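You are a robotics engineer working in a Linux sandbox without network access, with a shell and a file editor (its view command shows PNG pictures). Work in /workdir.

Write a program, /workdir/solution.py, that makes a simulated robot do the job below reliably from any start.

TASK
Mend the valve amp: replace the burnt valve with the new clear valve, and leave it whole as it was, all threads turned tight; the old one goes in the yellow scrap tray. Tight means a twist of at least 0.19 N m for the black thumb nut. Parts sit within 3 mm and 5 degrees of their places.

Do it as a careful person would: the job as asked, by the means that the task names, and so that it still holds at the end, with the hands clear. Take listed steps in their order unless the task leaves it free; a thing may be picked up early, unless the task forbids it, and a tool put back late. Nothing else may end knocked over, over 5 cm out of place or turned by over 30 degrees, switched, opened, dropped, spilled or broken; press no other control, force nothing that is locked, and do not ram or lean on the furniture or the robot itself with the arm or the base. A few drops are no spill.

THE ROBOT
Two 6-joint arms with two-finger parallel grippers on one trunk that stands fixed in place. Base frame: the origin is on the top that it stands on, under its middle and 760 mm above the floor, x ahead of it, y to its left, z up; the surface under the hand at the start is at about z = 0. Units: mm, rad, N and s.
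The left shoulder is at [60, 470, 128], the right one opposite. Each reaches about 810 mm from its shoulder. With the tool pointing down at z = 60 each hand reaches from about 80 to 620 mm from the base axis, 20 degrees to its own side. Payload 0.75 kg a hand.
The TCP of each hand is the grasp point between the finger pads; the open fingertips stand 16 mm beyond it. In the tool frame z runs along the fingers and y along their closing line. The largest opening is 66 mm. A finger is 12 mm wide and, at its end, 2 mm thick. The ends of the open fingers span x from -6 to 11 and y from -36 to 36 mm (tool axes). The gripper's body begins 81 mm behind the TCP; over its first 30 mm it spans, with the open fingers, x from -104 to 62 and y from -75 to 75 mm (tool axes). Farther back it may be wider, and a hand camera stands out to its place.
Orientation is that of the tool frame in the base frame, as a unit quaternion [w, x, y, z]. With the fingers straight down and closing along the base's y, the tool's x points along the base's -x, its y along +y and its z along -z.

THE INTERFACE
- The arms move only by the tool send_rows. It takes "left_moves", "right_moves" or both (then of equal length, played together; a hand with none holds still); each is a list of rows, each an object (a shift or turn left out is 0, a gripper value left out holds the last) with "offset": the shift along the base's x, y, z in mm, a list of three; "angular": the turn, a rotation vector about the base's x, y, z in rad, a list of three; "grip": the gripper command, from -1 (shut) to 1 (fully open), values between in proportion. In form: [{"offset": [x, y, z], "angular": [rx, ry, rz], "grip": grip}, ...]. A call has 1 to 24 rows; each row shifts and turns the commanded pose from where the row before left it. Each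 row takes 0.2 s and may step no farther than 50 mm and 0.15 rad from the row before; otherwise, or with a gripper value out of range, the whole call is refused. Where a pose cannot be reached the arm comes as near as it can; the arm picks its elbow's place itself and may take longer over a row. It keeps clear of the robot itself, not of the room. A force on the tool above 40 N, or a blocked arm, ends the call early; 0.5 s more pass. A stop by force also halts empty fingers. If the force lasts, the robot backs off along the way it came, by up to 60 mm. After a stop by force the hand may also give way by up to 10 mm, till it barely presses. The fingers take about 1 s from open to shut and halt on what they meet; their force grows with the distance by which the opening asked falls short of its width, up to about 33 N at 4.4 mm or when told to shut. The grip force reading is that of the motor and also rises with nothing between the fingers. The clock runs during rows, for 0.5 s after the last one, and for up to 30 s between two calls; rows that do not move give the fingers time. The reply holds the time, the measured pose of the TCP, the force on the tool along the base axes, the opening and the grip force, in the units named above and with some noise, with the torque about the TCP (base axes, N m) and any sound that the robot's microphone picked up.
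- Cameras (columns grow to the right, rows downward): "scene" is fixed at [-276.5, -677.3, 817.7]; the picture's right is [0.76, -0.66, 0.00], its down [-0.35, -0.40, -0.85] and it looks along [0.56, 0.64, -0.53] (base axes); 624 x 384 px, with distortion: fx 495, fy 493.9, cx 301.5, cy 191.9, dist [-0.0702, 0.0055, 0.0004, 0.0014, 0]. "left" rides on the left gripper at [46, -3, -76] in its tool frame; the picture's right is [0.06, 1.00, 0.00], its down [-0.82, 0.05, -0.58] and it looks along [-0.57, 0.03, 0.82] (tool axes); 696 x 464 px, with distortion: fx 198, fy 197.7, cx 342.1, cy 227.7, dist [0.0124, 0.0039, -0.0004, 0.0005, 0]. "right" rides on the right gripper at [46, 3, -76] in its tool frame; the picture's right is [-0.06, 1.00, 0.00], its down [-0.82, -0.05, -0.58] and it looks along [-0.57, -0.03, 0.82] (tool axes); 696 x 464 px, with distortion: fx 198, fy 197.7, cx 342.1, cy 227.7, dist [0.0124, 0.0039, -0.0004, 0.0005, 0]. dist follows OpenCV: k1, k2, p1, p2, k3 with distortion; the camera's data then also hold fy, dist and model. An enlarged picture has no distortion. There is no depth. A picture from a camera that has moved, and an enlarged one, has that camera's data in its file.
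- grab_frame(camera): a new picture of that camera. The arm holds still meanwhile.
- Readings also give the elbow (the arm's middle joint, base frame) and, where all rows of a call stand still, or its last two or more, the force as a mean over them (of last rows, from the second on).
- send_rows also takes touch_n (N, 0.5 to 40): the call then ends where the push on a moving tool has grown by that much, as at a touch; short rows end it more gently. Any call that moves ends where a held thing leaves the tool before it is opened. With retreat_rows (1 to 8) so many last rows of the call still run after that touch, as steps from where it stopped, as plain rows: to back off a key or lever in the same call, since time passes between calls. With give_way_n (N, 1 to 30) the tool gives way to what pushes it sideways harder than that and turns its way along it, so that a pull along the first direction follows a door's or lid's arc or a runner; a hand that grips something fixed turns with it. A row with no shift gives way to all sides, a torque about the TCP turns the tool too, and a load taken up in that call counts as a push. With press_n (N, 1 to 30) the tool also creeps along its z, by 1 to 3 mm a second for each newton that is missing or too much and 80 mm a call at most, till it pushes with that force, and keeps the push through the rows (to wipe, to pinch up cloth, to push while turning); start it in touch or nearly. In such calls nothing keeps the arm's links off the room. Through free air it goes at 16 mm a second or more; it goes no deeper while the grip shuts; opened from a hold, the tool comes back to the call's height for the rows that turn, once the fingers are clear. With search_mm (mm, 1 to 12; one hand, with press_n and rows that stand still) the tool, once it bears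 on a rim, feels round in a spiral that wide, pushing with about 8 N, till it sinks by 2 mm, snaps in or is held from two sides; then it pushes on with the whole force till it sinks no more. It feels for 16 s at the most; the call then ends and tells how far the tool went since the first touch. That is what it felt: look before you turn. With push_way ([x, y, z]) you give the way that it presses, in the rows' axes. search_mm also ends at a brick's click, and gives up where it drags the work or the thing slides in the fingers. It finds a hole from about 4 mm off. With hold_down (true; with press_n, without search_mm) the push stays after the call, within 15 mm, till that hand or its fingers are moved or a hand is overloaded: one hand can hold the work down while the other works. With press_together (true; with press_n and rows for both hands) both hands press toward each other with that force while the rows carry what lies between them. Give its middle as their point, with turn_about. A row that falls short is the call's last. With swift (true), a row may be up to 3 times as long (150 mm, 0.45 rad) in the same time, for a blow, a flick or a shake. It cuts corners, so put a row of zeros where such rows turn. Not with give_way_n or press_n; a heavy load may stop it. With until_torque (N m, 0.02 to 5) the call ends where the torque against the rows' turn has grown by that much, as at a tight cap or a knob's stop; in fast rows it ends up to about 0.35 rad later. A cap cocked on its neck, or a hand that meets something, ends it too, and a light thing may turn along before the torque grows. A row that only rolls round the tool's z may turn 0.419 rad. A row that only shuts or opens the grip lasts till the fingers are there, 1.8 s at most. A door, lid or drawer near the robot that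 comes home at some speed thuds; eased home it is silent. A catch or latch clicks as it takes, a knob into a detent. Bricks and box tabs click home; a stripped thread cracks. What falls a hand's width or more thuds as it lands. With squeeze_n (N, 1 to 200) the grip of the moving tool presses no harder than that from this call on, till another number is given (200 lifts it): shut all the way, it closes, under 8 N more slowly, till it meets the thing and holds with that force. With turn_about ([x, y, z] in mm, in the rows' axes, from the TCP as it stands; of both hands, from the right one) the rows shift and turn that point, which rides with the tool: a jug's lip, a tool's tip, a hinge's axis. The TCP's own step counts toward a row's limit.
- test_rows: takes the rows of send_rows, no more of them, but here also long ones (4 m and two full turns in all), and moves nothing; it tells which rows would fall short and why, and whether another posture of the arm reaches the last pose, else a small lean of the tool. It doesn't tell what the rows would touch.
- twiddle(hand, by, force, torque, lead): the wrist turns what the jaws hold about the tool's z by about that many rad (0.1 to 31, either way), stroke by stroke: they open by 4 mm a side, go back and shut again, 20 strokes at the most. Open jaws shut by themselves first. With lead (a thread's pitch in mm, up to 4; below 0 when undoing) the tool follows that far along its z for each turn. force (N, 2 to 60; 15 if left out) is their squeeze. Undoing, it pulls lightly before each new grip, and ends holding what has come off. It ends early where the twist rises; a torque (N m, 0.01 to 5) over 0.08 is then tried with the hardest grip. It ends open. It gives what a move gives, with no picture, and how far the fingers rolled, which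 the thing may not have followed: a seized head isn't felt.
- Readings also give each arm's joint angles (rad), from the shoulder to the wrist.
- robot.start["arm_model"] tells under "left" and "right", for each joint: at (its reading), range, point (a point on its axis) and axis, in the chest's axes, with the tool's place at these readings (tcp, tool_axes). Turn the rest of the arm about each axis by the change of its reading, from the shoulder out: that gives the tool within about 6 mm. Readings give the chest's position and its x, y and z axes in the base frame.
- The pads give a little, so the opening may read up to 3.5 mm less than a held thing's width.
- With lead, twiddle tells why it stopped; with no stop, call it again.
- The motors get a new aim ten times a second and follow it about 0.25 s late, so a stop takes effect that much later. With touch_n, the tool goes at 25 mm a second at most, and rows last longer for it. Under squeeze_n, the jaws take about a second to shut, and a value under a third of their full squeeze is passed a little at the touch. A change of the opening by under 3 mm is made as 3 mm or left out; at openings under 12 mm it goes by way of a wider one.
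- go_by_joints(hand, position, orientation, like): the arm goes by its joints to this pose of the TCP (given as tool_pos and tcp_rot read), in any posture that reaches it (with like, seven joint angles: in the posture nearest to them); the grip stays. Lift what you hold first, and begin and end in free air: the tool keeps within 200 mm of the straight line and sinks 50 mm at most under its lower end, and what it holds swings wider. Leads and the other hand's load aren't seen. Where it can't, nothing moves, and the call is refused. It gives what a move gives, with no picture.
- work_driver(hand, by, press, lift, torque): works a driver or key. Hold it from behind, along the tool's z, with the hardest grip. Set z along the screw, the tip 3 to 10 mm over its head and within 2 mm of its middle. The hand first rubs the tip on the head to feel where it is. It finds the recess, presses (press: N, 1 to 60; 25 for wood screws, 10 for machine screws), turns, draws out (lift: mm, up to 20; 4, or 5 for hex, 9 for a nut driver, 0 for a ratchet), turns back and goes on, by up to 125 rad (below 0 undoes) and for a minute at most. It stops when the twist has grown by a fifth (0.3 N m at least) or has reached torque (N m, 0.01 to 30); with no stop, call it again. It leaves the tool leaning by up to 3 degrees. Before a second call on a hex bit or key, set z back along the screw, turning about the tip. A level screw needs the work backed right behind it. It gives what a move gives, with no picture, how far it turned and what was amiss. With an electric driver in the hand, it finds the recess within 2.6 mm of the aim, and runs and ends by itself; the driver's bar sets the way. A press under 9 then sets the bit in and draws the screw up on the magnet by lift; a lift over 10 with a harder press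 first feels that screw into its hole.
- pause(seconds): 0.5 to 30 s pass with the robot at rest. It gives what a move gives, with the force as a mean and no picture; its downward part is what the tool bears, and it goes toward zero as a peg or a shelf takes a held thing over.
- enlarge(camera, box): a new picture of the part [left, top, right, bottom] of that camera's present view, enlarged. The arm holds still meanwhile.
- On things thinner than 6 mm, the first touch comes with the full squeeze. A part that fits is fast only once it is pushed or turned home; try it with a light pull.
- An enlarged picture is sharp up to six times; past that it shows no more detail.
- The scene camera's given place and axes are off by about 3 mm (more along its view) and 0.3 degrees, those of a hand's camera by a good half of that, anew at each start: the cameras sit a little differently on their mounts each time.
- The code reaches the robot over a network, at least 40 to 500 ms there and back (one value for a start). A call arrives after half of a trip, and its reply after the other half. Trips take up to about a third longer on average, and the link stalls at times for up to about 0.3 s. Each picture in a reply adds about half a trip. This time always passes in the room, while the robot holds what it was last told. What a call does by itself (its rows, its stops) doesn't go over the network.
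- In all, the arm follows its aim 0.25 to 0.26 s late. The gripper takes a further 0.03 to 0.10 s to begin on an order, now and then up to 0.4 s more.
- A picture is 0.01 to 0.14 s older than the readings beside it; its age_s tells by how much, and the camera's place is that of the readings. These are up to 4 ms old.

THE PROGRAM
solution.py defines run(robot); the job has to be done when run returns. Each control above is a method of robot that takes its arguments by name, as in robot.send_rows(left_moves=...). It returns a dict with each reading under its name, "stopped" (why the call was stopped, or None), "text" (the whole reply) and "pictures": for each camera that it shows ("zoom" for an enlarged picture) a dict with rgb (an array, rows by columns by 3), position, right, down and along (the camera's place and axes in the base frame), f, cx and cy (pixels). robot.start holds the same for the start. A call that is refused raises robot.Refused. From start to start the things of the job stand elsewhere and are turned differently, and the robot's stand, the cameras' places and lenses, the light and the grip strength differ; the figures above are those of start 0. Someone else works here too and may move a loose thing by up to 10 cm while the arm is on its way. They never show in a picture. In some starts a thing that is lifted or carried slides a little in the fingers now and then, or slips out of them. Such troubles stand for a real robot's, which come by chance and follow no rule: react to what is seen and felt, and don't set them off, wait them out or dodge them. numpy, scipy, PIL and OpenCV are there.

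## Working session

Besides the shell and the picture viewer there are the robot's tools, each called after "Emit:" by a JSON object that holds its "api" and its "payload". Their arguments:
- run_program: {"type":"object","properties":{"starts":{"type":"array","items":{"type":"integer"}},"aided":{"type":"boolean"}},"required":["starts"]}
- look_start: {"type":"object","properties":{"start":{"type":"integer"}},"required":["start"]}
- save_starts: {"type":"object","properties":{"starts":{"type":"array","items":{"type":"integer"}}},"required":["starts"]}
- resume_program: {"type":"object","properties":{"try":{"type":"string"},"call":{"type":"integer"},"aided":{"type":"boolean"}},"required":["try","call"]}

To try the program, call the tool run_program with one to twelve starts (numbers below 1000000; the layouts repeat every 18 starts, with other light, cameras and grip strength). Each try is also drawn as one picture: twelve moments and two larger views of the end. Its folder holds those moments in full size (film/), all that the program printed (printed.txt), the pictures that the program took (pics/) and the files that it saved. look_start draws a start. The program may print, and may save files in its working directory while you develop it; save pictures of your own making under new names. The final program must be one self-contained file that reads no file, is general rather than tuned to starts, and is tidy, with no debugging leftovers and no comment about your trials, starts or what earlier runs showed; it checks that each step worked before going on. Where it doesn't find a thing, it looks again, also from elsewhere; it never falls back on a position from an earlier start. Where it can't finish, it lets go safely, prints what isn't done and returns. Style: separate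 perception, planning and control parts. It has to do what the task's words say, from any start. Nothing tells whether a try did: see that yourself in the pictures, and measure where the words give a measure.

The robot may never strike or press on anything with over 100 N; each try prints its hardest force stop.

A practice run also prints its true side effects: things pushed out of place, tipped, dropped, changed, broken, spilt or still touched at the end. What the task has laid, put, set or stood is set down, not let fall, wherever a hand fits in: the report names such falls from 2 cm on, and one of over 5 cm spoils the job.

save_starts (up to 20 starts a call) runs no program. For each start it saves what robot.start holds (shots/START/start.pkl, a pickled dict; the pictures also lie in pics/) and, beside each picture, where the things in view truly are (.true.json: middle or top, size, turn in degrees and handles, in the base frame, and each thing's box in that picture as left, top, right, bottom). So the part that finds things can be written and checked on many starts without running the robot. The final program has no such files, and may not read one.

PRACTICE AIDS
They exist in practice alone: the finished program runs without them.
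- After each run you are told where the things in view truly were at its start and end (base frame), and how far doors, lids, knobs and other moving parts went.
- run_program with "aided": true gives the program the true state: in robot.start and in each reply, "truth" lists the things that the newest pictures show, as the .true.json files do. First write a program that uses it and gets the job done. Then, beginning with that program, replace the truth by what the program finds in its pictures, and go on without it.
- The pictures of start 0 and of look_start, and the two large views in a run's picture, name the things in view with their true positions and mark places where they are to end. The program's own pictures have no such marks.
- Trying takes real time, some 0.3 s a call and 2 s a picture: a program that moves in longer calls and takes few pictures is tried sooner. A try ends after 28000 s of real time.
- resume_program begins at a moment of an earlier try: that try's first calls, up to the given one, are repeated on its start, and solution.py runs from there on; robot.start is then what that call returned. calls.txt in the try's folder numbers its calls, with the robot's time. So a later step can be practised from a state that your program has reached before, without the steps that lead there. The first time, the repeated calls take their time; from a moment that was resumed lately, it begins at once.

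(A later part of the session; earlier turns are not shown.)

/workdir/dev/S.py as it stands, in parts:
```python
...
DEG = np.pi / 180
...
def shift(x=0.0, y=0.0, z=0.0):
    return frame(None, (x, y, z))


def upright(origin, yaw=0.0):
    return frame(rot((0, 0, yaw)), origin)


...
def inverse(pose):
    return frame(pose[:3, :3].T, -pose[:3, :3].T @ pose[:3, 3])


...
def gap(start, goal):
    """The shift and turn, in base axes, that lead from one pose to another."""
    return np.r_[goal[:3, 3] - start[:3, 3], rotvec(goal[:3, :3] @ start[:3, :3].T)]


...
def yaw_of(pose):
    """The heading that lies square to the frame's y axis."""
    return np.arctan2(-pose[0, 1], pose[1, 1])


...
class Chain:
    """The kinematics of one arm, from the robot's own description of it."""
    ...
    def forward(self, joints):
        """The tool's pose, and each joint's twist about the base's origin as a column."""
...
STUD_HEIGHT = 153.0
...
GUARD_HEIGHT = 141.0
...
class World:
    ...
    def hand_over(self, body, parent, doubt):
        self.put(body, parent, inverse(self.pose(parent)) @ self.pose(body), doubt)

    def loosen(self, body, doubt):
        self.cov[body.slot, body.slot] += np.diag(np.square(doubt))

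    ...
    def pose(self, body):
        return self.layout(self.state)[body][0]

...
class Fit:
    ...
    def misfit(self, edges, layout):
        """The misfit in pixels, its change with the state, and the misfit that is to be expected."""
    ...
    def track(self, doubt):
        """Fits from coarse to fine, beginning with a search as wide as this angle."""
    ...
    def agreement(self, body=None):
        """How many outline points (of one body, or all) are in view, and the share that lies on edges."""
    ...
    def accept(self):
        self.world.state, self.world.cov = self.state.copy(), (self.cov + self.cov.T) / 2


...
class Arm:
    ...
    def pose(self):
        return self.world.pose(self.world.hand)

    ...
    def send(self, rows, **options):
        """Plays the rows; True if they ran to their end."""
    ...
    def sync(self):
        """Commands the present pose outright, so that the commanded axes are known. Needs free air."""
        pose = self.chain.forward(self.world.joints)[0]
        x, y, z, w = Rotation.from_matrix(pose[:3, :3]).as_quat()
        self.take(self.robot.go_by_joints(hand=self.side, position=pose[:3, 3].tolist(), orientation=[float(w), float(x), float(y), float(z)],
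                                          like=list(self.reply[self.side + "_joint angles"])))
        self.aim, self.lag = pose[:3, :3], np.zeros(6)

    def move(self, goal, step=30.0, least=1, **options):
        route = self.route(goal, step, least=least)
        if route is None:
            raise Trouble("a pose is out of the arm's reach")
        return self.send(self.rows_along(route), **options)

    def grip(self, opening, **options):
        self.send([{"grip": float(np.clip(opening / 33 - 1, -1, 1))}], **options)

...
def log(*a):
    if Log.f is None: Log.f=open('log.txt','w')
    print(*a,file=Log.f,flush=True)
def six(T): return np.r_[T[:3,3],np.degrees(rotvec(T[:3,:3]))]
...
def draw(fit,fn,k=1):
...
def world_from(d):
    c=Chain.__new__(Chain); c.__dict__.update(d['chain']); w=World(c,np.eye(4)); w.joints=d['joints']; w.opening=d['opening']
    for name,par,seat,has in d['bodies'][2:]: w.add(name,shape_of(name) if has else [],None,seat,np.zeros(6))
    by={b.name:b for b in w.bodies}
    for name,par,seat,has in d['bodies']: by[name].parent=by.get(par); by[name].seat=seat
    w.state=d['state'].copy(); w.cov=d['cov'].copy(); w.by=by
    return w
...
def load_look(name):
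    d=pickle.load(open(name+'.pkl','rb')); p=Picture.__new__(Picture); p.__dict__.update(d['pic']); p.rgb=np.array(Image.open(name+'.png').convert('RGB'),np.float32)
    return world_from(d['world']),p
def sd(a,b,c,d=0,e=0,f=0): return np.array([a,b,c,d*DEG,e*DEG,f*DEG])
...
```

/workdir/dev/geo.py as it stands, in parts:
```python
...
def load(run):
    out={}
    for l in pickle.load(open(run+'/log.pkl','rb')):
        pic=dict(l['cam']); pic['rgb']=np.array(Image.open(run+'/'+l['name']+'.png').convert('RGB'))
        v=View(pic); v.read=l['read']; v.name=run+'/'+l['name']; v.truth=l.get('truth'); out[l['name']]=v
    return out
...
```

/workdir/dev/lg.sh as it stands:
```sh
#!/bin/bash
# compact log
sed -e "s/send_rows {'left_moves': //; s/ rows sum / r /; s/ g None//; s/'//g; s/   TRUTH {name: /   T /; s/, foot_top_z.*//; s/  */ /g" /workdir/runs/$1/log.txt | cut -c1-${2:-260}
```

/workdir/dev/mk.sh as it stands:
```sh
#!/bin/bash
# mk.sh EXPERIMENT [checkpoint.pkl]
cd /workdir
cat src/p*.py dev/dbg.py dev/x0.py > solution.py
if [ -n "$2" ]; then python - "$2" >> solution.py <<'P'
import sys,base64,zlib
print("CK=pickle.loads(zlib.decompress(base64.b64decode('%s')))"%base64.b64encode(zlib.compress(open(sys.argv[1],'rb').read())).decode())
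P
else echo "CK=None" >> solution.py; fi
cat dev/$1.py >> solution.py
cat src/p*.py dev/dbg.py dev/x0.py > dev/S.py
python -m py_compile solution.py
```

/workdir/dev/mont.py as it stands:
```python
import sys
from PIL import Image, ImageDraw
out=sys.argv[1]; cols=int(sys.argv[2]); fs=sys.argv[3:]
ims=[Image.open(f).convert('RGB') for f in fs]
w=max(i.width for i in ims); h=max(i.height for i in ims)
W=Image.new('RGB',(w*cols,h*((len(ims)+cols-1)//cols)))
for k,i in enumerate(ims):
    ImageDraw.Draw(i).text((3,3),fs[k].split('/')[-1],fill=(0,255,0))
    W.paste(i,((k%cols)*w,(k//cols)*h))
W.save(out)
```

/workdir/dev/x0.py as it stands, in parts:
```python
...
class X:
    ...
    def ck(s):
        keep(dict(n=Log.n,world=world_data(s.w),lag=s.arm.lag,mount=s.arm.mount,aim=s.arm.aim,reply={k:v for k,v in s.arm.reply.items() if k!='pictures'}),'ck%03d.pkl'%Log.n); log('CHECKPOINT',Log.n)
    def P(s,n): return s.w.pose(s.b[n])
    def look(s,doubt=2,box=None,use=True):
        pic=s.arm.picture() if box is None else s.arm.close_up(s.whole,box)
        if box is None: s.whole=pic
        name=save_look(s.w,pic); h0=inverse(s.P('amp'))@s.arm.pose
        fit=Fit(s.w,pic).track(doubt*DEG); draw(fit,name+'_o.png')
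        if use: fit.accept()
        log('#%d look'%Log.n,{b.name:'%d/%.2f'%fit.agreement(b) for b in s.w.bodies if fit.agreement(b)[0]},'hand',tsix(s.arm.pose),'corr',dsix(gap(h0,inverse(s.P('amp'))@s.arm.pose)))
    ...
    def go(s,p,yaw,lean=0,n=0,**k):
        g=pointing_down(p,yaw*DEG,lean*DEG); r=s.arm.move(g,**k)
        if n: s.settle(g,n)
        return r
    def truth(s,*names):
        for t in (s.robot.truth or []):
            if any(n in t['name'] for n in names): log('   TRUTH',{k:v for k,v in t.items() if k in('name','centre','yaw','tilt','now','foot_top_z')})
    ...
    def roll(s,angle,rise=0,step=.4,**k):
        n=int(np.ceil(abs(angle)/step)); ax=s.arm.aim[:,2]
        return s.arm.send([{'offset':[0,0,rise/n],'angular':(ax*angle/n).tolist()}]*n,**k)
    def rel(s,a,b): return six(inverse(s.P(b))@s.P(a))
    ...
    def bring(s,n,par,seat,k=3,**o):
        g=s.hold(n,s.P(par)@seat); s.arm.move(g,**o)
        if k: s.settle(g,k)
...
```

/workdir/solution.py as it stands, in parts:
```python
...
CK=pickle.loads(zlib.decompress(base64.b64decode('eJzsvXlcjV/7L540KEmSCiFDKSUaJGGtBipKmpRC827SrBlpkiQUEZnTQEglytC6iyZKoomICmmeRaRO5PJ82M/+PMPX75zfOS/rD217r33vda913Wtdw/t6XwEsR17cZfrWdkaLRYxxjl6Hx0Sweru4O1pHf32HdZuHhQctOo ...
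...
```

```bash
cd /workdir; bash dev/lg.sh 018_start0 230 | grep -v "240.0, 186" | sed 's/ T \[.*\] op/ op/'
```

```text
#320 7 r [ 4.5 0.8 -17.1]} t 715.4 p [237.5, 116.1, 134.0] F [-0.5, 0.5, 7.3] op 27.4 33.5 
#321 2 r [-0. -0.7 -3. ]} t 716.5 p [237.7, 115.9, 131.9] F [-2.2, 2.4, 8.6] op 27.4 32.4 
 bear err [-0.19 -0.36 -6.71 0. -0.17 0.23]
#322 2 r [-0.3 -0.5 -3. ]} t 717.7 p [239.3, 114.4, 130.6] F [-0.3, 1.2, 14.2] op 27.4 33.2 
 bear err [-1.73 1.22 -5.48 0.65 0.42 0.01]
#323 2 r [-2.3 1.6 -3. ]} t 718.9 p [239.2, 114.8, 130.5] F [1.0, -1.3, 13.7] op 27.4 32.8 
 bear err [-1.62 0.83 -5.38 0.95 0.53 -0.12]
#324 2 r [-2.1 1.1 -3. ]} t 720.0 p [239.2, 114.8, 130.4] F [1.9, -2.9, 14.6] op 27.4 33.4 
 bear err [-1.62 0.83 -5.28 0.95 0.53 -0.12]
#325 2 r [-2.1 1.1 -3. ]} t 721.2 p [238.9, 114.9, 129.8] F [2.4, -1.2, 15.7] op 27.4 33.2 
 bear err [-1.34 0.76 -4.72 0.76 0.62 -0.59]
#326 2 r [-1.7 1. -3. ]} t 722.4 p [238.8, 114.9, 129.4] F [1.8, -1.0, 17.9] op 27.4 32.9 
 bear err [-1.25 0.76 -4.32 0.75 0.61 -0.22]
#327 2 r [-1.6 1. -3. ]} t 723.6 p [237.7, 115.7, 125.3] F [3.2, -2.9, 16.1] op 27.4 32.8 {heard: snap}
 bear err [-0.2 -0.06 -0.22 -0.19 0.14 -0.22]
#328 2 r [-0.3 -0.1 -3. ]} t 724.8 p [237.7, 115.7, 125.3] F [2.7, -1.0, 20.9] op 27.4 33.3 
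 bear err [-0.2 -0.06 -0.22 -0.19 0.14 -0.22]
#329 2 r [-0.3 -0.1 -3. ]} t 726.0 p [237.7, 115.7, 125.2] F [3.1, -2.4, 25.7] op 27.4 32.7 
 bear err [-0.2 -0.06 -0.12 -0.19 0.14 -0.11]
#330 2 r [-0.3 -0.1 -3. ]} t 727.1 p [237.8, 115.7, 125.1] F [3.4, -1.5, 32.1] op 27.4 33.3 
 bear err [-0.24 -0.11 0.06 0.42 -0.16 0.31]
#331 look {board: 19/0.95, amp: 106/0.82, guard: 1/0.00, valve1: 82/0.84, valve2: 48/0.60, tray: 12/1.00} hand [240.75 116.44 124.8 0.24 0.56 -45.14] corr [-0.09 0.04 0.1 0.04 -0.01 0.02]
rel [-24.98 -36.18 62.54 -0.38 0.15 -0.1 ] [ -0.23 -0.16 50.05 68.55 165.83 0.78]
 T red valve amp, centre: [258.0, 150.0, 88.0], yaw: -90.0, tilt: 0
 T clear valve, centre: [240.0, 114.0, 103.0], yaw: -88.0, tilt: 0
#332 2 r [-0.2 -0.2 4. ]} t 729.0 p [237.8, 115.7, 125.1] F [3.1, -1.7, 25.6] op 27.4 33.0 
 bear err [-0.15 -0.16 -0.02 0.38 -0.15 0.28]
#333 2 r [-0.2 -0.2 4. ]} t 730.2 p [237.7, 115.7, 125.2] F [3.0, -1.3, 18.0] op 27.4 33.0 
 bear err [-0.09 -0.16 -0.13 -0.06 -0.33 0.01]
#334 2 r [-0.1 -0.2 4. ]} t 731.4 p [237.7, 115.7, 125.1] F [3.7, -2.2, 14.5] op 27.4 33.1 
 bear err [-0.1 -0.16 -0.03 -0.21 -0.39 0. ]
#335 2 r [-0.1 -0.2 4. ]} t 732.6 p [237.4, 115.7, 125.2] F [4.4, -5.0, 11.6] op 27.4 33.0 
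 bear err [ 0.16 -0.13 -0.17 -0.51 -0.25 -0.26]
#336 2 r [ 0.2 -0.2 4. ]} t 733.7 p [237.0, 115.7, 125.5] F [4.2, -5.0, 7.5] op 27.4 33.2 
 bear err [ 0.53 -0.09 -0.52 -0.67 -0.05 -0.37]
#337 2 r [ 0.7 -0.1 4. ]} t 734.9 p [236.8, 115.9, 125.6] F [5.4, -7.4, 4.7] op 27.4 33.0 
 bear err [ 0.72 -0.3 -0.61 -0.71 -0.16 -0.26]
#338 2 r [ 0.9 -0.4 4. ]} t 736.1 p [236.6, 116.1, 125.7] F [5.8, -7.6, 1.5] op 27.4 32.9 
 bear err [ 0.91 -0.5 -0.71 -0.72 -0.16 0.1 ]
#339 2 r [ 1.2 -0.7 4. ]} t 737.3 p [235.8, 117.1, 126.1] F [3.7, -4.4, -3.6] op 27.4 33.2 
 bear err [ 1.67 -1.55 -1.07 -1.02 -0.55 0.34]
#340 2 r [ 2.2 -2. 4. ]} t 738.5 p [235.8, 117.2, 126.2] F [2.9, -3.1, -3.5] op 27.4 32.7 
 bear err [ 1.67 -1.67 -1.14 -0.97 -0.71 0.59]
#341 2 r [ 2.2 -2.2 4. ]} t 739.6 p [235.8, 117.2, 126.2] F [1.6, -2.9, -5.2] op 27.4 32.5 
 bear err [ 1.67 -1.68 -1.12 -1.01 -0.81 0.33]
 T clear valve, centre: [238.0, 115.0, 103.0], yaw: -88.0, tilt: 3
#342 2 r [ 2.2 -2.2 -4. ]} t 740.8 p [236.1, 116.9, 126.3] F [0.0, -1.6, -0.3] op 27.4 33.1 
 bear err [ 1.37 -1.35 -1.25 -0.91 -0.6 -0.03]
#343 1 r [0 0 0] g 0.39393939393939403} t 742.0 p [237.6, 114.4, 126.9] F [1.3, -2.6, -1.0] op 46.4 0.0 
 T clear valve, centre: [239.0, 115.0, 103.0], yaw: -88.0, tilt: 2
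#344 look {board: 20/0.95, amp: 146/0.86, guard: 5/0.00, valve1: 80/0.82, valve2: 105/0.42, tray: 25/0.92} hand [241.02 114.96 126.26 0.62 0.57 -44.84] corr [ 0.38 -0.13 -0.4 0.04 0.02 0.02]
rel [-24.94 -37.1 64.13 -0.2 0.15 0.18]
#345 8 r [-0. -0.8 66.2]} t 745.0 p [236.5, 113.6, 190.6] F [0.0, 0.4, -2.8] op 46.4 0.0 
#346 look {board: 27/1.00, amp: 156/0.84, guard: 28/0.64, valve1: 49/0.80, valve2: 51/0.33, tray: 21/0.95} hand [240.22 114.49 190.11 -0.09 0.54 -44.7 ] corr [ 0.09 0.12 -0.05 0.01 -0.03 0.04]
#347 look {board: 26/1.00, amp: 236/0.77, valve1: 87/0.92, valve2: 175/0.40} hand [239.87 114.53 190.07 -0.07 0.51 -44.74] corr [-0.37 0.03 -0.04 0.01 -0.03 -0.06]
rel [-24.83 -37.04 64.05 -0.12 -0.22 0.18]
#348 2 r [ 1.3 36.8 44.4]} t 747.6 p [236.9, 147.1, 239.0] F [0.4, -0.2, -2.4] op 46.4 0.1 
#349 look {board: 37/0.89, amp: 163/0.88, guard: 86/0.91, valve1: 38/0.79, valve2: 34/0.38, tray: 15/0.93} hand [240.93 148.43 239.03 0.01 -0.06 -45.18] corr [ 0.04 0.06 0.29 0.1 -0.08 -0.03]
 T clear valve, centre: [239.0, 115.0, 103.0], yaw: -88.0, tilt: 2
CHECKPOINT 349
#350 4 r [ -3.8 101.4 -9.5]} t 749.8 p [235.9, 245.8, 234.9] F [2.4, -2.9, 0.5] op 46.4 0.0 
#351 look {board: 84/0.99, amp: 146/0.79, guard: 192/1.00, nut0: 8/0.12, nut1: 8/0.62, valve1: 27/0.67, valve2: 14/0.29} hand [240.9 248.96 234.69 -0.11 -0.91 -20.14] corr [-0.12 0.24 -0.46 0.04 -0.02 0.08]
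#352 4 r [ 8.4 91.6 -35.2]} t 752.1 p [242.1, 338.1, 204.8] F [2.1, -2.1, 1.8] op 46.4 0.0 
#353 look {board: 68/1.00, amp: 115/0.85, guard: 213/1.00, nut0: 9/0.56, nut1: 6/0.83, valve1: 30/0.73, valve2: 15/0.33} hand [246.64 343.56 204.56 -0.5 -0.32 -0.22] corr [-0.02 0.11 -0.28 -0.07 -0.09 -0.05]
#354 3 r [ 9.2 1.8 -89. ]} t 754.2 p [251.2, 341.4, 119.3] F [-0.5, -1.0, 1.8] op 46.4 0.1 
#355 look {board: 39/1.00, amp: 89/0.85, guard: 230/1.00, nut0: 14/0.21, valve1: 11/0.18} hand [255.22 346.45 118.99 0.11 0.19 0.33] corr [-0.02 0.33 -0.34 -0.2 -0.3 0.12]
guard [262.91 346.08 25.08 0.15 -0.57 89.85]
-0.14566939496316422
#356 1 r [0 0 0] g 1.0} t 756.1 p [251.6, 341.7, 118.0] F [0.4, -0.7, 1.0] op 66.1 0.1 
#357 2 r [ 7.1 1. -57.4]} t 757.2 p [258.1, 343.4, 62.9] F [0.8, -0.8, 1.3] op 66.1 0.1 
#358 2 r [ 1.2 -1.5 -2.7]} t 758.4 p [259.2, 342.5, 58.1] F [0.2, -1.2, 2.2] op 66.1 0.2 
 err [0.48 0.03 2.04 0.06 0.04 0.21]
#359 look {board: 33/1.00, amp: 30/0.87, guard: 357/0.97, nut0: 22/0.23, nut1: 7/0.71} hand [262.58 346.18 58.17 -0.19 -0.03 -0.37] corr [ 0.17 0.13 0.16 -0.13 0. -0.02]
guard [262.88 346.02 25.05 0.15 -0.57 89.85]
#360 5 r [ -0.8 -0.8 -28. ]} t 760.9 p [260.9, 342.1, 28.8] F [-0.2, 0.0, 1.8] op 66.1 0.1 
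#361 2 r [0.1 0.5 5.9]} t 762.0 p [259.9, 342.4, 30.6] F [2.8, -2.7, -0.1] op 66.1 0.1 
#362 2 r [ 5. 0.9 -2. ]} t 763.3 p [259.6, 345.3, 28.5] F [-3.3, 2.3, 0.4] op 66.1 0.0 
 err [ 0.34 -2.14 1.48 -0.39 -0.49 0.19]
#363 look {board: 31/0.68, amp: 15/1.00, guard: 439/0.97, nut0: 29/0.28, nut1: 6/0.67} hand [262.75 348.6 28.72 0.49 0.38 -0.47] corr [ 0.25 0.45 0.18 0.11 -0.11 -0.14]
 T steel valve guard, centre: [262.0, 344.0, 18.0], yaw: 0.0, tilt: 0
CHECKPOINT 363
#364 1 r [0 0 0] g -1.0, squeeze_n: 25} t 765.6 p [259.9, 345.9, 28.7] F [-2.8, 1.6, 0.8] op 47.9 22.9 
#365 look {board: 21/0.62, amp: 15/0.27, guard: 427/0.66, nut0: 30/0.20} hand [262.77 349.08 28.77 0.54 0.27 -0.59] corr [-0.32 -0.11 -0.17 -0.07 0.01 0. ]
[ -0.13 -3.12 3.75 127.55 126.56 0.68]
#366 7 r [ 1.1 -1.3 24.9]} t 768.5 p [260.0, 346.3, 49.2] F [-0.3, 0.7, -3.9] op 47.9 23.1 
#367 look {board: 22/0.95, amp: 23/0.96, guard: 428/0.77, nut0: 26/0.31} hand [263.05 349.77 49.49 0.5 0.23 -0.29] corr [-0.13 -0.09 0.23 -0.1 0.13 0.05]
#368 6 r [ -8.6 -8.1 171. ]} t 771.2 p [256.4, 337.8, 217.8] F [-0.3, 1.5, -3.7] op 47.9 23.3 
#369 look {board: 33/1.00, amp: 107/0.79, guard: 432/0.79, valve1: 24/0.67, valve2: 17/0.24, tray: 2/0.50} hand [260.74 342.9 218.27 -0.27 0.13 0.32] corr [-0.04 -0.17 0.47 -0.08 0.09 -0.09]
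#370 14 r [ -20. -190.1 -9.2]} t 775.5 p [237.6, 147.5, 210.4] F [-2.7, 4.4, -4.4] op 47.9 22.9 
#371 look {board: 5/1.00, amp: 28/0.96, guard: 434/0.77, tray: 12/1.00} hand [241.83 148.47 210.13 0.57 1.06 -90.12] corr [ 0.15 -0.32 0.01 -0.05 -0.13 0.09]
rel [-24.93 -4.33 194.26 0.12 1.18 0.4 ]
#372 1 r [ -2.2 7.8 -20.6]} t 777.2 p [237.0, 151.9, 189.7] F [2.4, -5.3, -0.5] op 47.9 23.1 
#373 2 r [ 1. -1.1 -10. ]} t 778.4 p [237.8, 151.5, 186.3] F [0.4, 0.0, 0.3] op 47.9 23.0 
 err [-0.35 0.28 0.63 0.13 0.12 0.35]
#374 look {board: 34/0.62, amp: 27/0.89, guard: 433/0.80, tray: 14/1.00} hand [242.11 152.25 186.05 0.33 -0.31 -90.74] corr [ 0.1 -0.24 -0.22 0.02 -0.06 0.13]
rel [-24.48 -0.53 170.16 -0.1 -0.13 -0.24]
 T steel valve guard, centre: [241.0, 150.0, 175.0], yaw: -91.0, tilt: 1
#375 2 r [ -1.3 0.3 -11.1]} t 780.3 p [236.6, 152.1, 176.0] F [0.5, -0.6, 0.1] op 47.9 23.2 
#376 2 r [ 3.3 -3. 3.5]} t 781.5 p [237.2, 152.0, 174.0] F [-0.7, 2.9, -2.2] op 47.9 23.0 
#377 2 r [2.5 2.4 8.5]} t 782.7 p [237.3, 151.6, 175.2] F [0.7, -2.0, -3.3] op 47.9 22.7 
 err [ 0.07 0.32 -0.06 0.27 -0.07 -0.08]
#378 look {board: 35/0.80, amp: 28/0.93, guard: 433/0.79, tray: 16/0.94} hand [241.5 152.53 174.67 0.19 -0.08 -90.47] corr [-0. 0.09 -0.27 0.03 0.02 -0.06]
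rel [-25.01 -0.25 158.79 -0.23 0.14 -0.01]
 T steel valve guard, centre: [241.0, 150.0, 163.0], yaw: -91.0, tilt: 1
#379 look {guard: 308/0.71} hand [241.5 152.53 174.67 0.19 -0.08 -90.47] corr [0. 0. 0. 0. 0. 0.]
#380 look {board: 5/0.00, guard: 165/0.87, tray: 54/0.83} hand [241.5 152.53 174.67 0.19 -0.08 -90.47] corr [0. 0. 0. 0. 0. 0.]
CHECKPOINT 381
```

```bash
cd /workdir/dev; python mont.py ../v/m.png 2 ../runs/018_start0/L378_o.png ../runs/018_start0/L379_o.png ../runs/018_start0/L380_o.png ../runs/018_start0/S381.png ../runs/018_start0/L363_o.png ../runs/018_start0/L347_o.png
```

```text
(no output)
```

View /workdir/v/m.png

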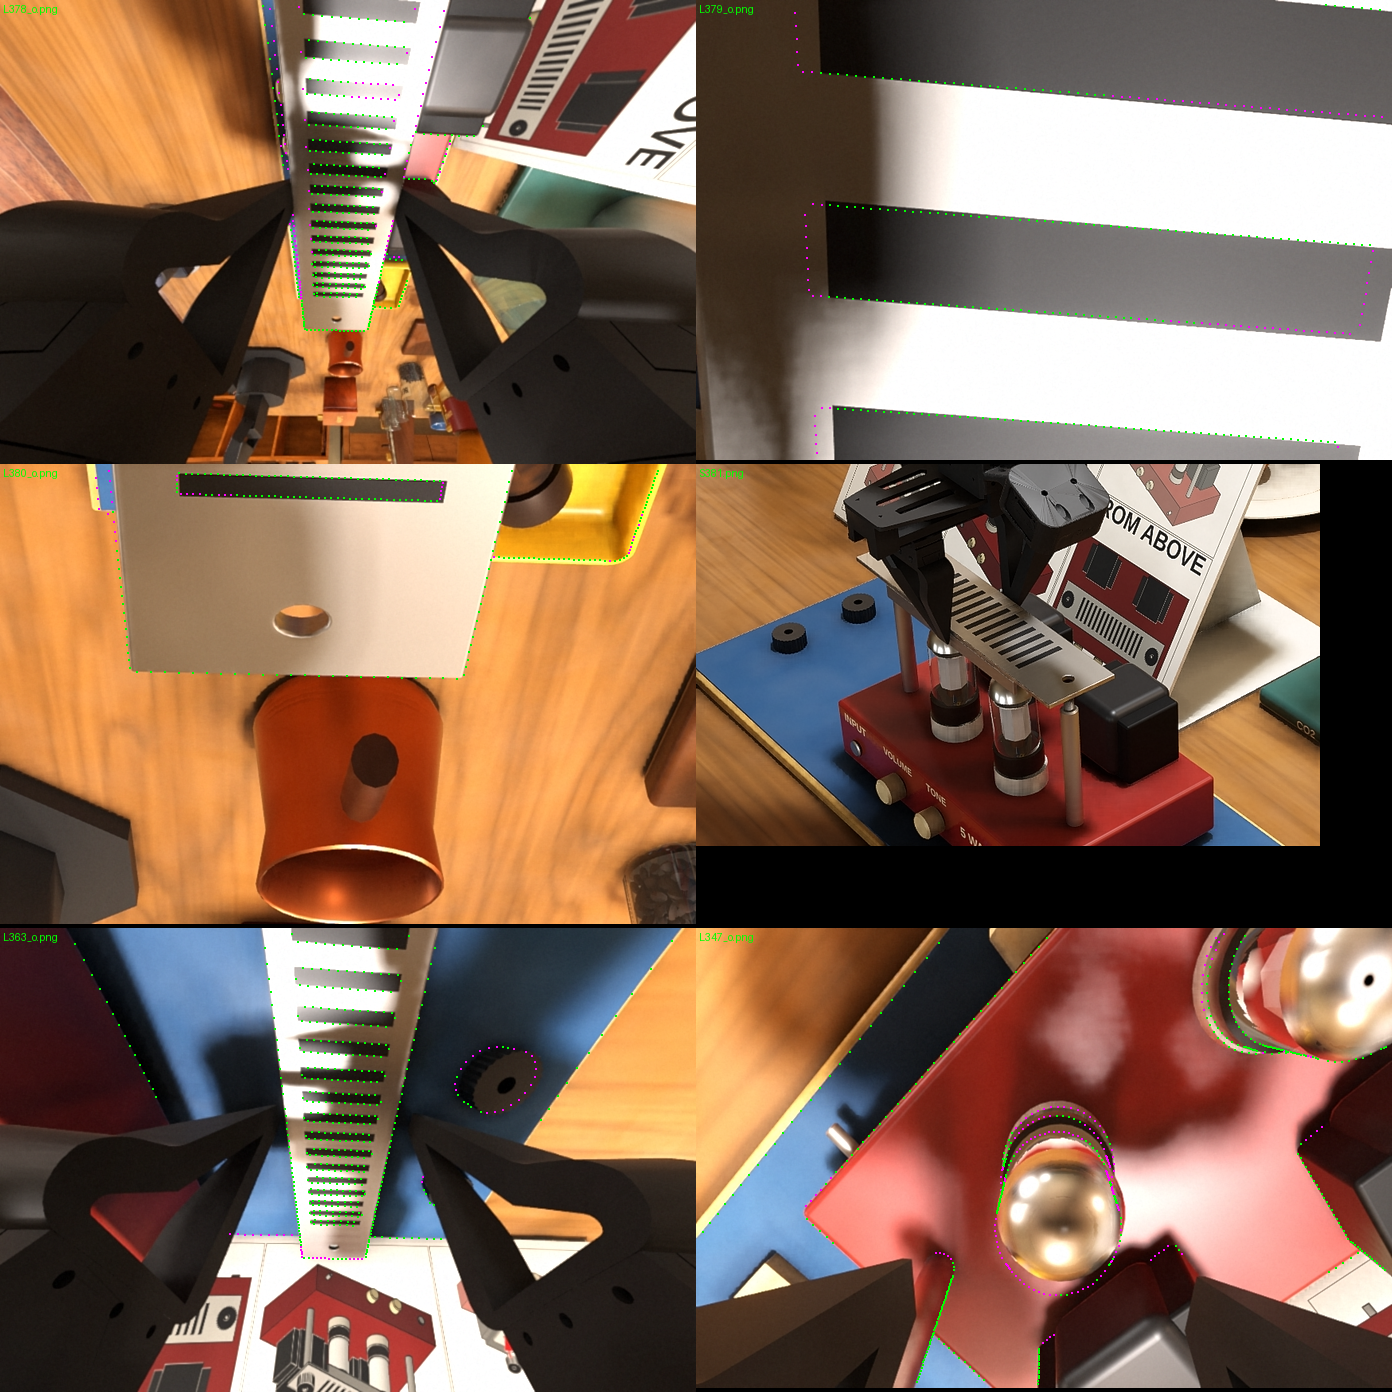

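```bash
cd /workdir/dev; cat > t9.py <<'E'
from S import *
import sys
for name in('L367','L369','L378'):
  for div,its,doubt in((8,4,1),(8,4,2),(4,4,1),(4,4,2),(2.5,4,2),(2.5,2,2)):
    w,p=load_look('../runs/018_start0/'+name); g=w.by['guard']
    if name!='L367': w.loosen(g,sd(.5,.5,.5,1,1,1))
    class F(Fit):
      def solve(self, reach):
        prior, cov = self.world.state, self.world.cov
        for _ in range(its if self.edges else 0):
            layout = self.world.layout(self.state)
            error, slope, noise = map(np.concatenate, zip(*(self.misfit(e, layout) for e in self.edges)))
            noise = np.maximum(noise, reach / div)
            weight = np.concatenate([e.found for e in self.edges]) / (1 + (error / noise) ** 2) / (3 * noise) ** 2
            information = slope.T @ (slope * weight[:, None])
            self.cov = np.linalg.solve(np.eye(len(prior)) + cov @ information, cov)
            self.state = prior + self.cov @ (slope.T @ (weight * (slope @ (self.state - prior) - error)))
    f=F(w,p).track(doubt*DEG); f.accept(); print(name,div,its,doubt,'%d/%.2f'%f.agreement(g),'%d/%.2f'%f.agreement(w.by['amp']),six(inverse(w.pose(w.by['amp']))@w.pose(g)))
  draw(f,'../v/a.png',2)
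E
python t9.py
```

```text
L367 8 4 1 428/0.77 23/0.96 [ -2.51 195.84  33.85   0.19  -0.78  90.38]
L367 8 4 2 428/0.79 23/0.96 [ -2.51 195.97  33.84   0.15  -0.76  90.32]
L367 4 4 1 428/0.78 23/0.96 [ -2.51 195.86  33.86   0.18  -0.77  90.37]
L367 4 4 2 428/0.79 23/0.96 [ -2.51 195.94  33.85   0.16  -0.76  90.33]
L367 2.5 4 2 428/0.76 23/0.96 [ -2.51 195.78  33.85   0.22  -0.82  90.4 ]
L367 2.5 2 2 428/0.75 23/0.96 [ -2.51 195.55  33.84   0.26  -0.87  90.49]
L369 8 4 1 434/0.91 123/0.70 [ -5.05 189.94 202.58  -1.15   0.33  90.22]
L369 8 4 2 434/0.92 123/0.70 [ -5.06 189.95 202.58  -1.15   0.33  90.22]
L369 4 4 1 433/0.91 123/0.70 [ -5.05 189.94 202.58  -1.16   0.33  90.22]
L369 4 4 2 433/0.92 123/0.70 [ -5.05 189.94 202.58  -1.15   0.33  90.22]
L369 2.5 4 2 433/0.91 123/0.70 [ -5.04 189.93 202.56  -1.15   0.33  90.23]
L369 2.5 2 2 433/0.92 123/0.71 [ -5.05 189.93 202.56  -1.14   0.33  90.23]
L378 8 4 1 434/0.95 26/0.92 [-24.28  -0.28 158.74  -0.24   0.49  -0.4 ]
L378 8 4 2 434/0.95 26/0.92 [-24.28  -0.28 158.74  -0.24   0.49  -0.4 ]
L378 4 4 1 434/0.95 26/0.92 [-24.28  -0.28 158.75  -0.24   0.48  -0.4 ]
L378 4 4 2 434/0.95 26/0.92 [-24.28  -0.28 158.75  -0.24   0.49  -0.4 ]
L378 2.5 4 2 433/0.95 26/0.92 [-24.27  -0.28 158.78  -0.26   0.48  -0.38]
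L378 2.5 2 2 433/0.95 26/0.92 [-24.28  -0.28 158.78  -0.26   0.48  -0.38]
```

```bash
cd /workdir/dev; cat > t10.py <<'E'
from S import *
d=pickle.load(open('../runs/017_start0/ck333.pkl','rb')); w=world_from(d['world']); c=w.chain
def jac(q):
    pose,tw=c.forward(q); tw[:3]+=np.cross(tw[3:].T,pose[:3,3]).T; tw[:3]*=1e-3; return tw
J=jac(w.joints); print(w.joints); print(J)
dq=np.linalg.solve(J,[0,0,.008,0,0,0]); print('dq',dq*1e3)
for W in([1.1,-3.4,-10.6,-.45,-.15,-.03],[.6,-1.5,-8,-.1,-.05,0]):
  print('tau',J.T@W,'force only',J[:3].T@W[:3],'K',J.T@W/dq,J[:3].T@W[:3]/dq)
for r in('010_start0','010_start7'):
    q0,D,cd=pickle.load(open('../runs/%s/id.pkl'%r,'rb')); c=Chain.__new__(Chain); c.__dict__.update(cd)
    L=np.array([cur-dq for _,cur,dq,_,_ in D]); W=np.array([d[4] for d in D]); J=jac(q0)
    T=W[:,:3]@J[:3]
    for j in range(3):
        A=np.c_[L[:,j],np.ones(len(L))]; s=np.linalg.lstsq(A,T[:,j],rcond=None)[0]; print(r,j,'K %.1f zero %.1f res %.2f sd %.2f'%(s[0],-s[1]/s[0]*1e3,np.std(T[:,j]-A@s),np.std(T[:,j])))
    A=np.c_[L,np.ones(len(L))]; s=np.linalg.lstsq(A,W,rcond=None)[0]; print(s[:6].T); print((W-A@s).std(0))
E
python t10.py
```

```text
[1.08 0.17 1.7  0.05 1.25 0.32]
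[[-0.36 -0.   -0.14 -0.17 -0.1   0.  ]
 [-0.18  0.    0.25 -0.09  0.17  0.  ]
 [ 0.   -0.4  -0.29  0.01 -0.   -0.  ]
 [ 0.    0.88  0.88 -0.45  0.87  0.04]
 [ 0.    0.47  0.47  0.84  0.49  0.04]
 [-1.    0.   -0.    0.29 -0.05  1.  ]]
dq [ -0.    -7.68 -17.29  -0.44  24.93   1.42]
tau [ 0.25  3.77  1.6   0.1  -1.12 -0.05] force only [ 0.22  4.23  2.07  0.03 -0.66 -0.  ] K [-974470.41    -490.45     -92.82    -218.44     -45.07     -37.11] [-857580.89    -551.31    -119.86     -63.11     -26.47      -0.19]
tau [ 0.06  3.09  1.75 -0.04 -0.4  -0.01] force only [ 0.06  3.2   1.86 -0.04 -0.29 -0.  ] K [-218701.1     -401.75    -101.41      82.05     -16.1       -4.08] [-218701.1     -416.3     -107.88      89.17     -11.62      -0.07]
010_start0 0 K -17.4 zero -3.5 res 0.20 sd 0.22
010_start0 1 K 4.4 zero -57.6 res 0.39 sd 0.39
010_start0 2 K -143.4 zero 10.0 res 0.63 sd 1.28
[[  -1.08  -93.    131.15  -55.68  175.04  -15.65]
 [  80.22  152.83 -232.4   185.29 -298.09   81.94]
 [ -19.34   32.62  198.76  -99.89  145.84  -23.08]
 [  -0.74   -0.43   -0.82   -0.56   -4.35    1.09]
 [  -0.88    0.29    0.8    -5.68   -1.15   -2.57]
 [   0.12   -1.31   -0.83   -3.66    0.22   -6.24]]
[0.73 1.14 0.8  0.04 0.03 0.03]
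010_start7 0 K -19.1 zero -14.7 res 0.21 sd 0.23
010_start7 1 K 3.1 zero -58.7 res 0.36 sd 0.36
010_start7 2 K -126.3 zero 15.4 res 0.48 sd 1.12
[[  -0.29 -106.    127.81   50.31  149.7     8.32]
 [  46.54  215.72 -244.38  -12.72 -256.06   -2.47]
 [  -8.97   19.48  205.55  -16.87  159.77  -32.37]
 [  -2.36    0.21    0.1    -0.74    0.37    0.58]
 [  -1.89    0.51   -0.42   -4.88   -1.47   -2.71]
 [  -1.31   -0.56   -0.88   -4.39   -0.04   -5.84]]
[0.57 0.87 0.63 0.04 0.03 0.03]
```

```bash
cd /workdir/dev; cat > t10.py <<'E'
from S import *
d=pickle.load(open('../runs/017_start0/ck333.pkl','rb')); w=world_from(d['world']); c=w.chain
def jac(q):
    pose,tw=c.forward(q); tw[:3]+=np.cross(tw[3:].T,pose[:3,3]).T; tw[:3]*=1e-3; return tw
J=jac(w.joints)
for d,W in(([-11.3,4.7,-21.1,2.6,2.6,0],[3.9,-2,24.8]),([0,0,16,.4*.8,-1*.8,0],[1.0,-3.5,-20.5]),([0,0,8,0,0,0],[1.1,-3.4,-10.6])):
  dq=np.linalg.solve(J,np.r_[np.array(d[:3])*1e-3,np.radians(d[3:])]); print('dq',dq*1e3,'tau',J[:3].T@W, 'K',J[:3].T@W/dq)
E
python t10.py
```

```text
dq [10.2  28.88 33.51 19.27 -1.17  4.5 ] tau [-1.03 -9.93 -8.25 -0.22 -0.82 -0.  ] K [-101.18 -343.73 -246.13  -11.27  704.58   -0.06]
dq [  7.52 -16.56 -33.44 -16.72  47.6   14.91] tau [ 0.27  8.19  4.94 -0.04 -0.63 -0.  ] K [  36.41 -494.96 -147.71    2.61  -13.24   -0.02]
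dq [ -0.    -7.68 -17.29  -0.44  24.93   1.42] tau [ 0.22  4.23  2.07  0.03 -0.66 -0.  ] K [-857580.89    -551.31    -119.86     -63.11     -26.47      -0.19]
```

```bash
cd /workdir; cat >> dev/x0.py <<'E'
    def load(s,F):
        a=s.arm; q=a.world.joints; pose,tw=a.chain.forward(q); tw[:3]+=np.cross(tw[3:].T,pose[:3,3]).T
        dq=tw[:3].T@np.array([0,0,-F])*1e-3/np.array([120,345,245,1e9,1e9,1e9]); d=gap(pose,a.chain.forward(q+dq)[0])
        a.send([{'offset':(d[:3]/3).tolist(),'angular':(d[3:]/3).tolist()}]*3)
E
cat > dev/x9.py <<'E'
def run(robot):
    x=X(robot,CK); a=x.arm; w=x.w; b=x.b
    G=lambda dz: shift(-25,0,GUARD_HEIGHT+dz)
    w.loosen(b['guard'],sd(.5,.5,.5,1,1,1)); x.look(1.5); x.bring('guard','amp',G(17),2); x.look(1); log('rel',x.rel('guard','amp'))
    for dz in(12,8,0,-2):
        x.bring('guard','amp',G(dz),0,step=2); w.loosen(b['guard'],sd(.3,.3,.3,.5,.5,.5)); x.look(1); log('rel',x.rel('guard','amp')); x.truth('guard')
    a.grip(66); w.hand_over(b['guard'],b['amp'],sd(1,1,1,.5,.5,.5)); a.move(shift(z=60)@a.pose,step=10); x.look(2); log('rel',x.rel('guard','amp')); x.truth('guard'); x.ck()
    x.go((240,300,215),-60); x.look(2); x.go((250,409,150),-60); w.loosen(b['nut0'],sd(2,2,0));w.loosen(b['nut1'],sd(2,2,0)); x.look(2); x.look(1,box=(226,66,458,221)); log(six(x.P('nut0')),six(x.P('nut1')))
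    a.grip(40); n=x.P('nut0')[:3,3]; x.go(n+(0,0,45),-60,n=1); x.look(2); x.look(1,box=(226,66,458,221)); n=x.P('nut0')[:3,3]; log(n); x.truth('nut')
    x.go(n+(0,0,18),-60,n=2,step=6); x.look(1); a.grip(0,squeeze_n=20); w.hand_over(b['nut0'],w.hand,sd(1.5,1.5,1,2,2,0)); x.look(1.5); x.look(1,box=x.Z); log(x.rel('nut0','hand'))
    a.move(shift(z=20)@a.pose,step=4); x.go((240,409,215),-60); x.look(2); x.go((240,242,215),30); x.look(2); a.sync()
    N=lambda dz,dx=0,dy=0: upright((-25+dx,92+dy,STUD_HEIGHT+dz),yaw_of(inverse(x.P('amp'))@x.P('nut0')))
    x.bring('nut0','amp',N(20),1); w.loosen(b['nut0'],sd(.5,.5,.5,1,1,0)); x.look(1.5); x.look(1,box=x.Z); log('rel',x.rel('nut0','amp'),x.rel('nut0','hand')); x.truth('nut')
    x.bring('nut0','amp',N(3),3,step=5); x.look(1); x.look(1,box=x.Z); log('rel',x.rel('nut0','amp')); x.truth('nut'); x.ck()
    for dz in(-2,-6,-8):
        x.bring('nut0','amp',N(dz),0,step=1.5); log('rel',x.rel('nut0','amp')); x.truth('nut')
    x.look(1); x.ck(); x.load(3); a.grip(0,squeeze_n=10)
    for i in range(3):
        x.roll(1.2,-.2); log('rel',x.rel('nut0','amp')); x.look(1,use=False); x.truth('nut')
    x.ck()
E
bash dev/mk.sh x9 runs/018_start0/ck381.pkl
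```

```text
(no output)
```

Emit:
{"api": "resume_program", "payload": {"try": "018_start0", "call": 381, "aided": true}}

```text
start 0: the program ran to its end; ended at 857 s after 61 calls; force stops 0; side effects: amp nut1 is still touched; picture: runs/019_start0/film.png
truly, at the start (base frame, mm): red valve amp middle [258.0, 150.0, 88.0], turned -90.0 degrees; steel valve guard middle [240.0, 150.0, 146.0], turned -90.0 degrees; clear valve middle [240.0, 186.0, 103.0], turned -90.0 degrees; clear valve middle [220.0, -35.0, 54.0], turned -90.0 degrees; black thumb nut middle [240.0, 242.0, 158.0], turned -90.0 degrees; black thumb nut middle [240.0, 58.0, 158.0], turned -90.0 degrees; burnt valve middle [240.0, 114.0, 103.0], turned -90.0 degrees; amp scrap top [309.0, -82.0, 15.0], turned -90.0 degrees; music box lid middle [268.0, -630.0, 80.0], turned to -0.0 degrees (shut 0.0, open 100.0); coffee mill crank middle [490.0, -383.0, 101.0], turned to 0.0 degrees (shut 0.0, open 360.0); valve amp leaflet middle [464.0, 356.0, 133.0], turned -90.0 degrees; coffee bean jar middle [470.0, -470.0, 50.0], turned -90.0 degrees; music box crank middle [280.0, -657.0, 40.0], turned to 0.0 degrees (shut 0.0, open 360.0); music box middle [270.0, -630.0, 38.0], turned -90.0 degrees; coffee pot middle [270.0, -263.0, 45.0], turned 90.0 degrees; tea glass middle [450.0, -620.0, 43.0], turned 90.0 degrees
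truly, at the end (base frame, mm): red valve amp middle [258.0, 150.0, 88.0], turned -90.0 degrees; steel valve guard middle [240.0, 150.0, 146.0], turned -90.0 degrees; clear valve middle [240.0, 186.0, 103.0], turned -90.0 degrees; clear valve middle [239.0, 115.0, 103.0], turned -87.0 degrees; black thumb nut middle [297.0, 409.0, 17.0], turned -94.0 degrees; black thumb nut middle [240.0, 242.0, 163.0], turned -19.0 degrees; burnt valve middle [304.0, -71.0, 30.0], turned -158.0 degrees; amp scrap top [309.0, -82.0, 15.0], turned -90.0 degrees; repair work board middle [265.0, 150.0, 13.0], turned -90.0 degrees; valve amp leaflet middle [464.0, 356.0, 133.0], turned -90.0 degrees; music box lid middle [268.0, -630.0, 80.0], turned to -0.0 degrees (shut 0.0, open 100.0); coffee mill crank middle [490.0, -383.0, 101.0], turned to 0.0 degrees (shut 0.0, open 360.0); coffee bean jar middle [470.0, -470.0, 50.0], turned -90.0 degrees; music box crank middle [280.0, -657.0, 40.0], turned to 0.0 degrees (shut 0.0, open 360.0); music box middle [270.0, -630.0, 38.0], turned -90.0 degrees; coffee pot middle [270.0, -263.0, 45.0], turned 90.0 degrees
truly, parts that move: music box lid turns from 0 (shut) to 100 (open) degrees: -0 at the start, -0 to -0 on the way, -0 at the end; coffee mill crank turns from 0 (shut) to 360 (open) degrees: 0 at the start, 0 to 0 on the way, 0 at the end; music box crank turns from 0 (shut) to 360 (open) degrees: 0 at the start, 0 to 0 on the way, 0 at the end; soda stand head slides from 0 (shut) to 150 (open) mm: 0 at the start, 0 to 0 on the way, 0 at the end
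```

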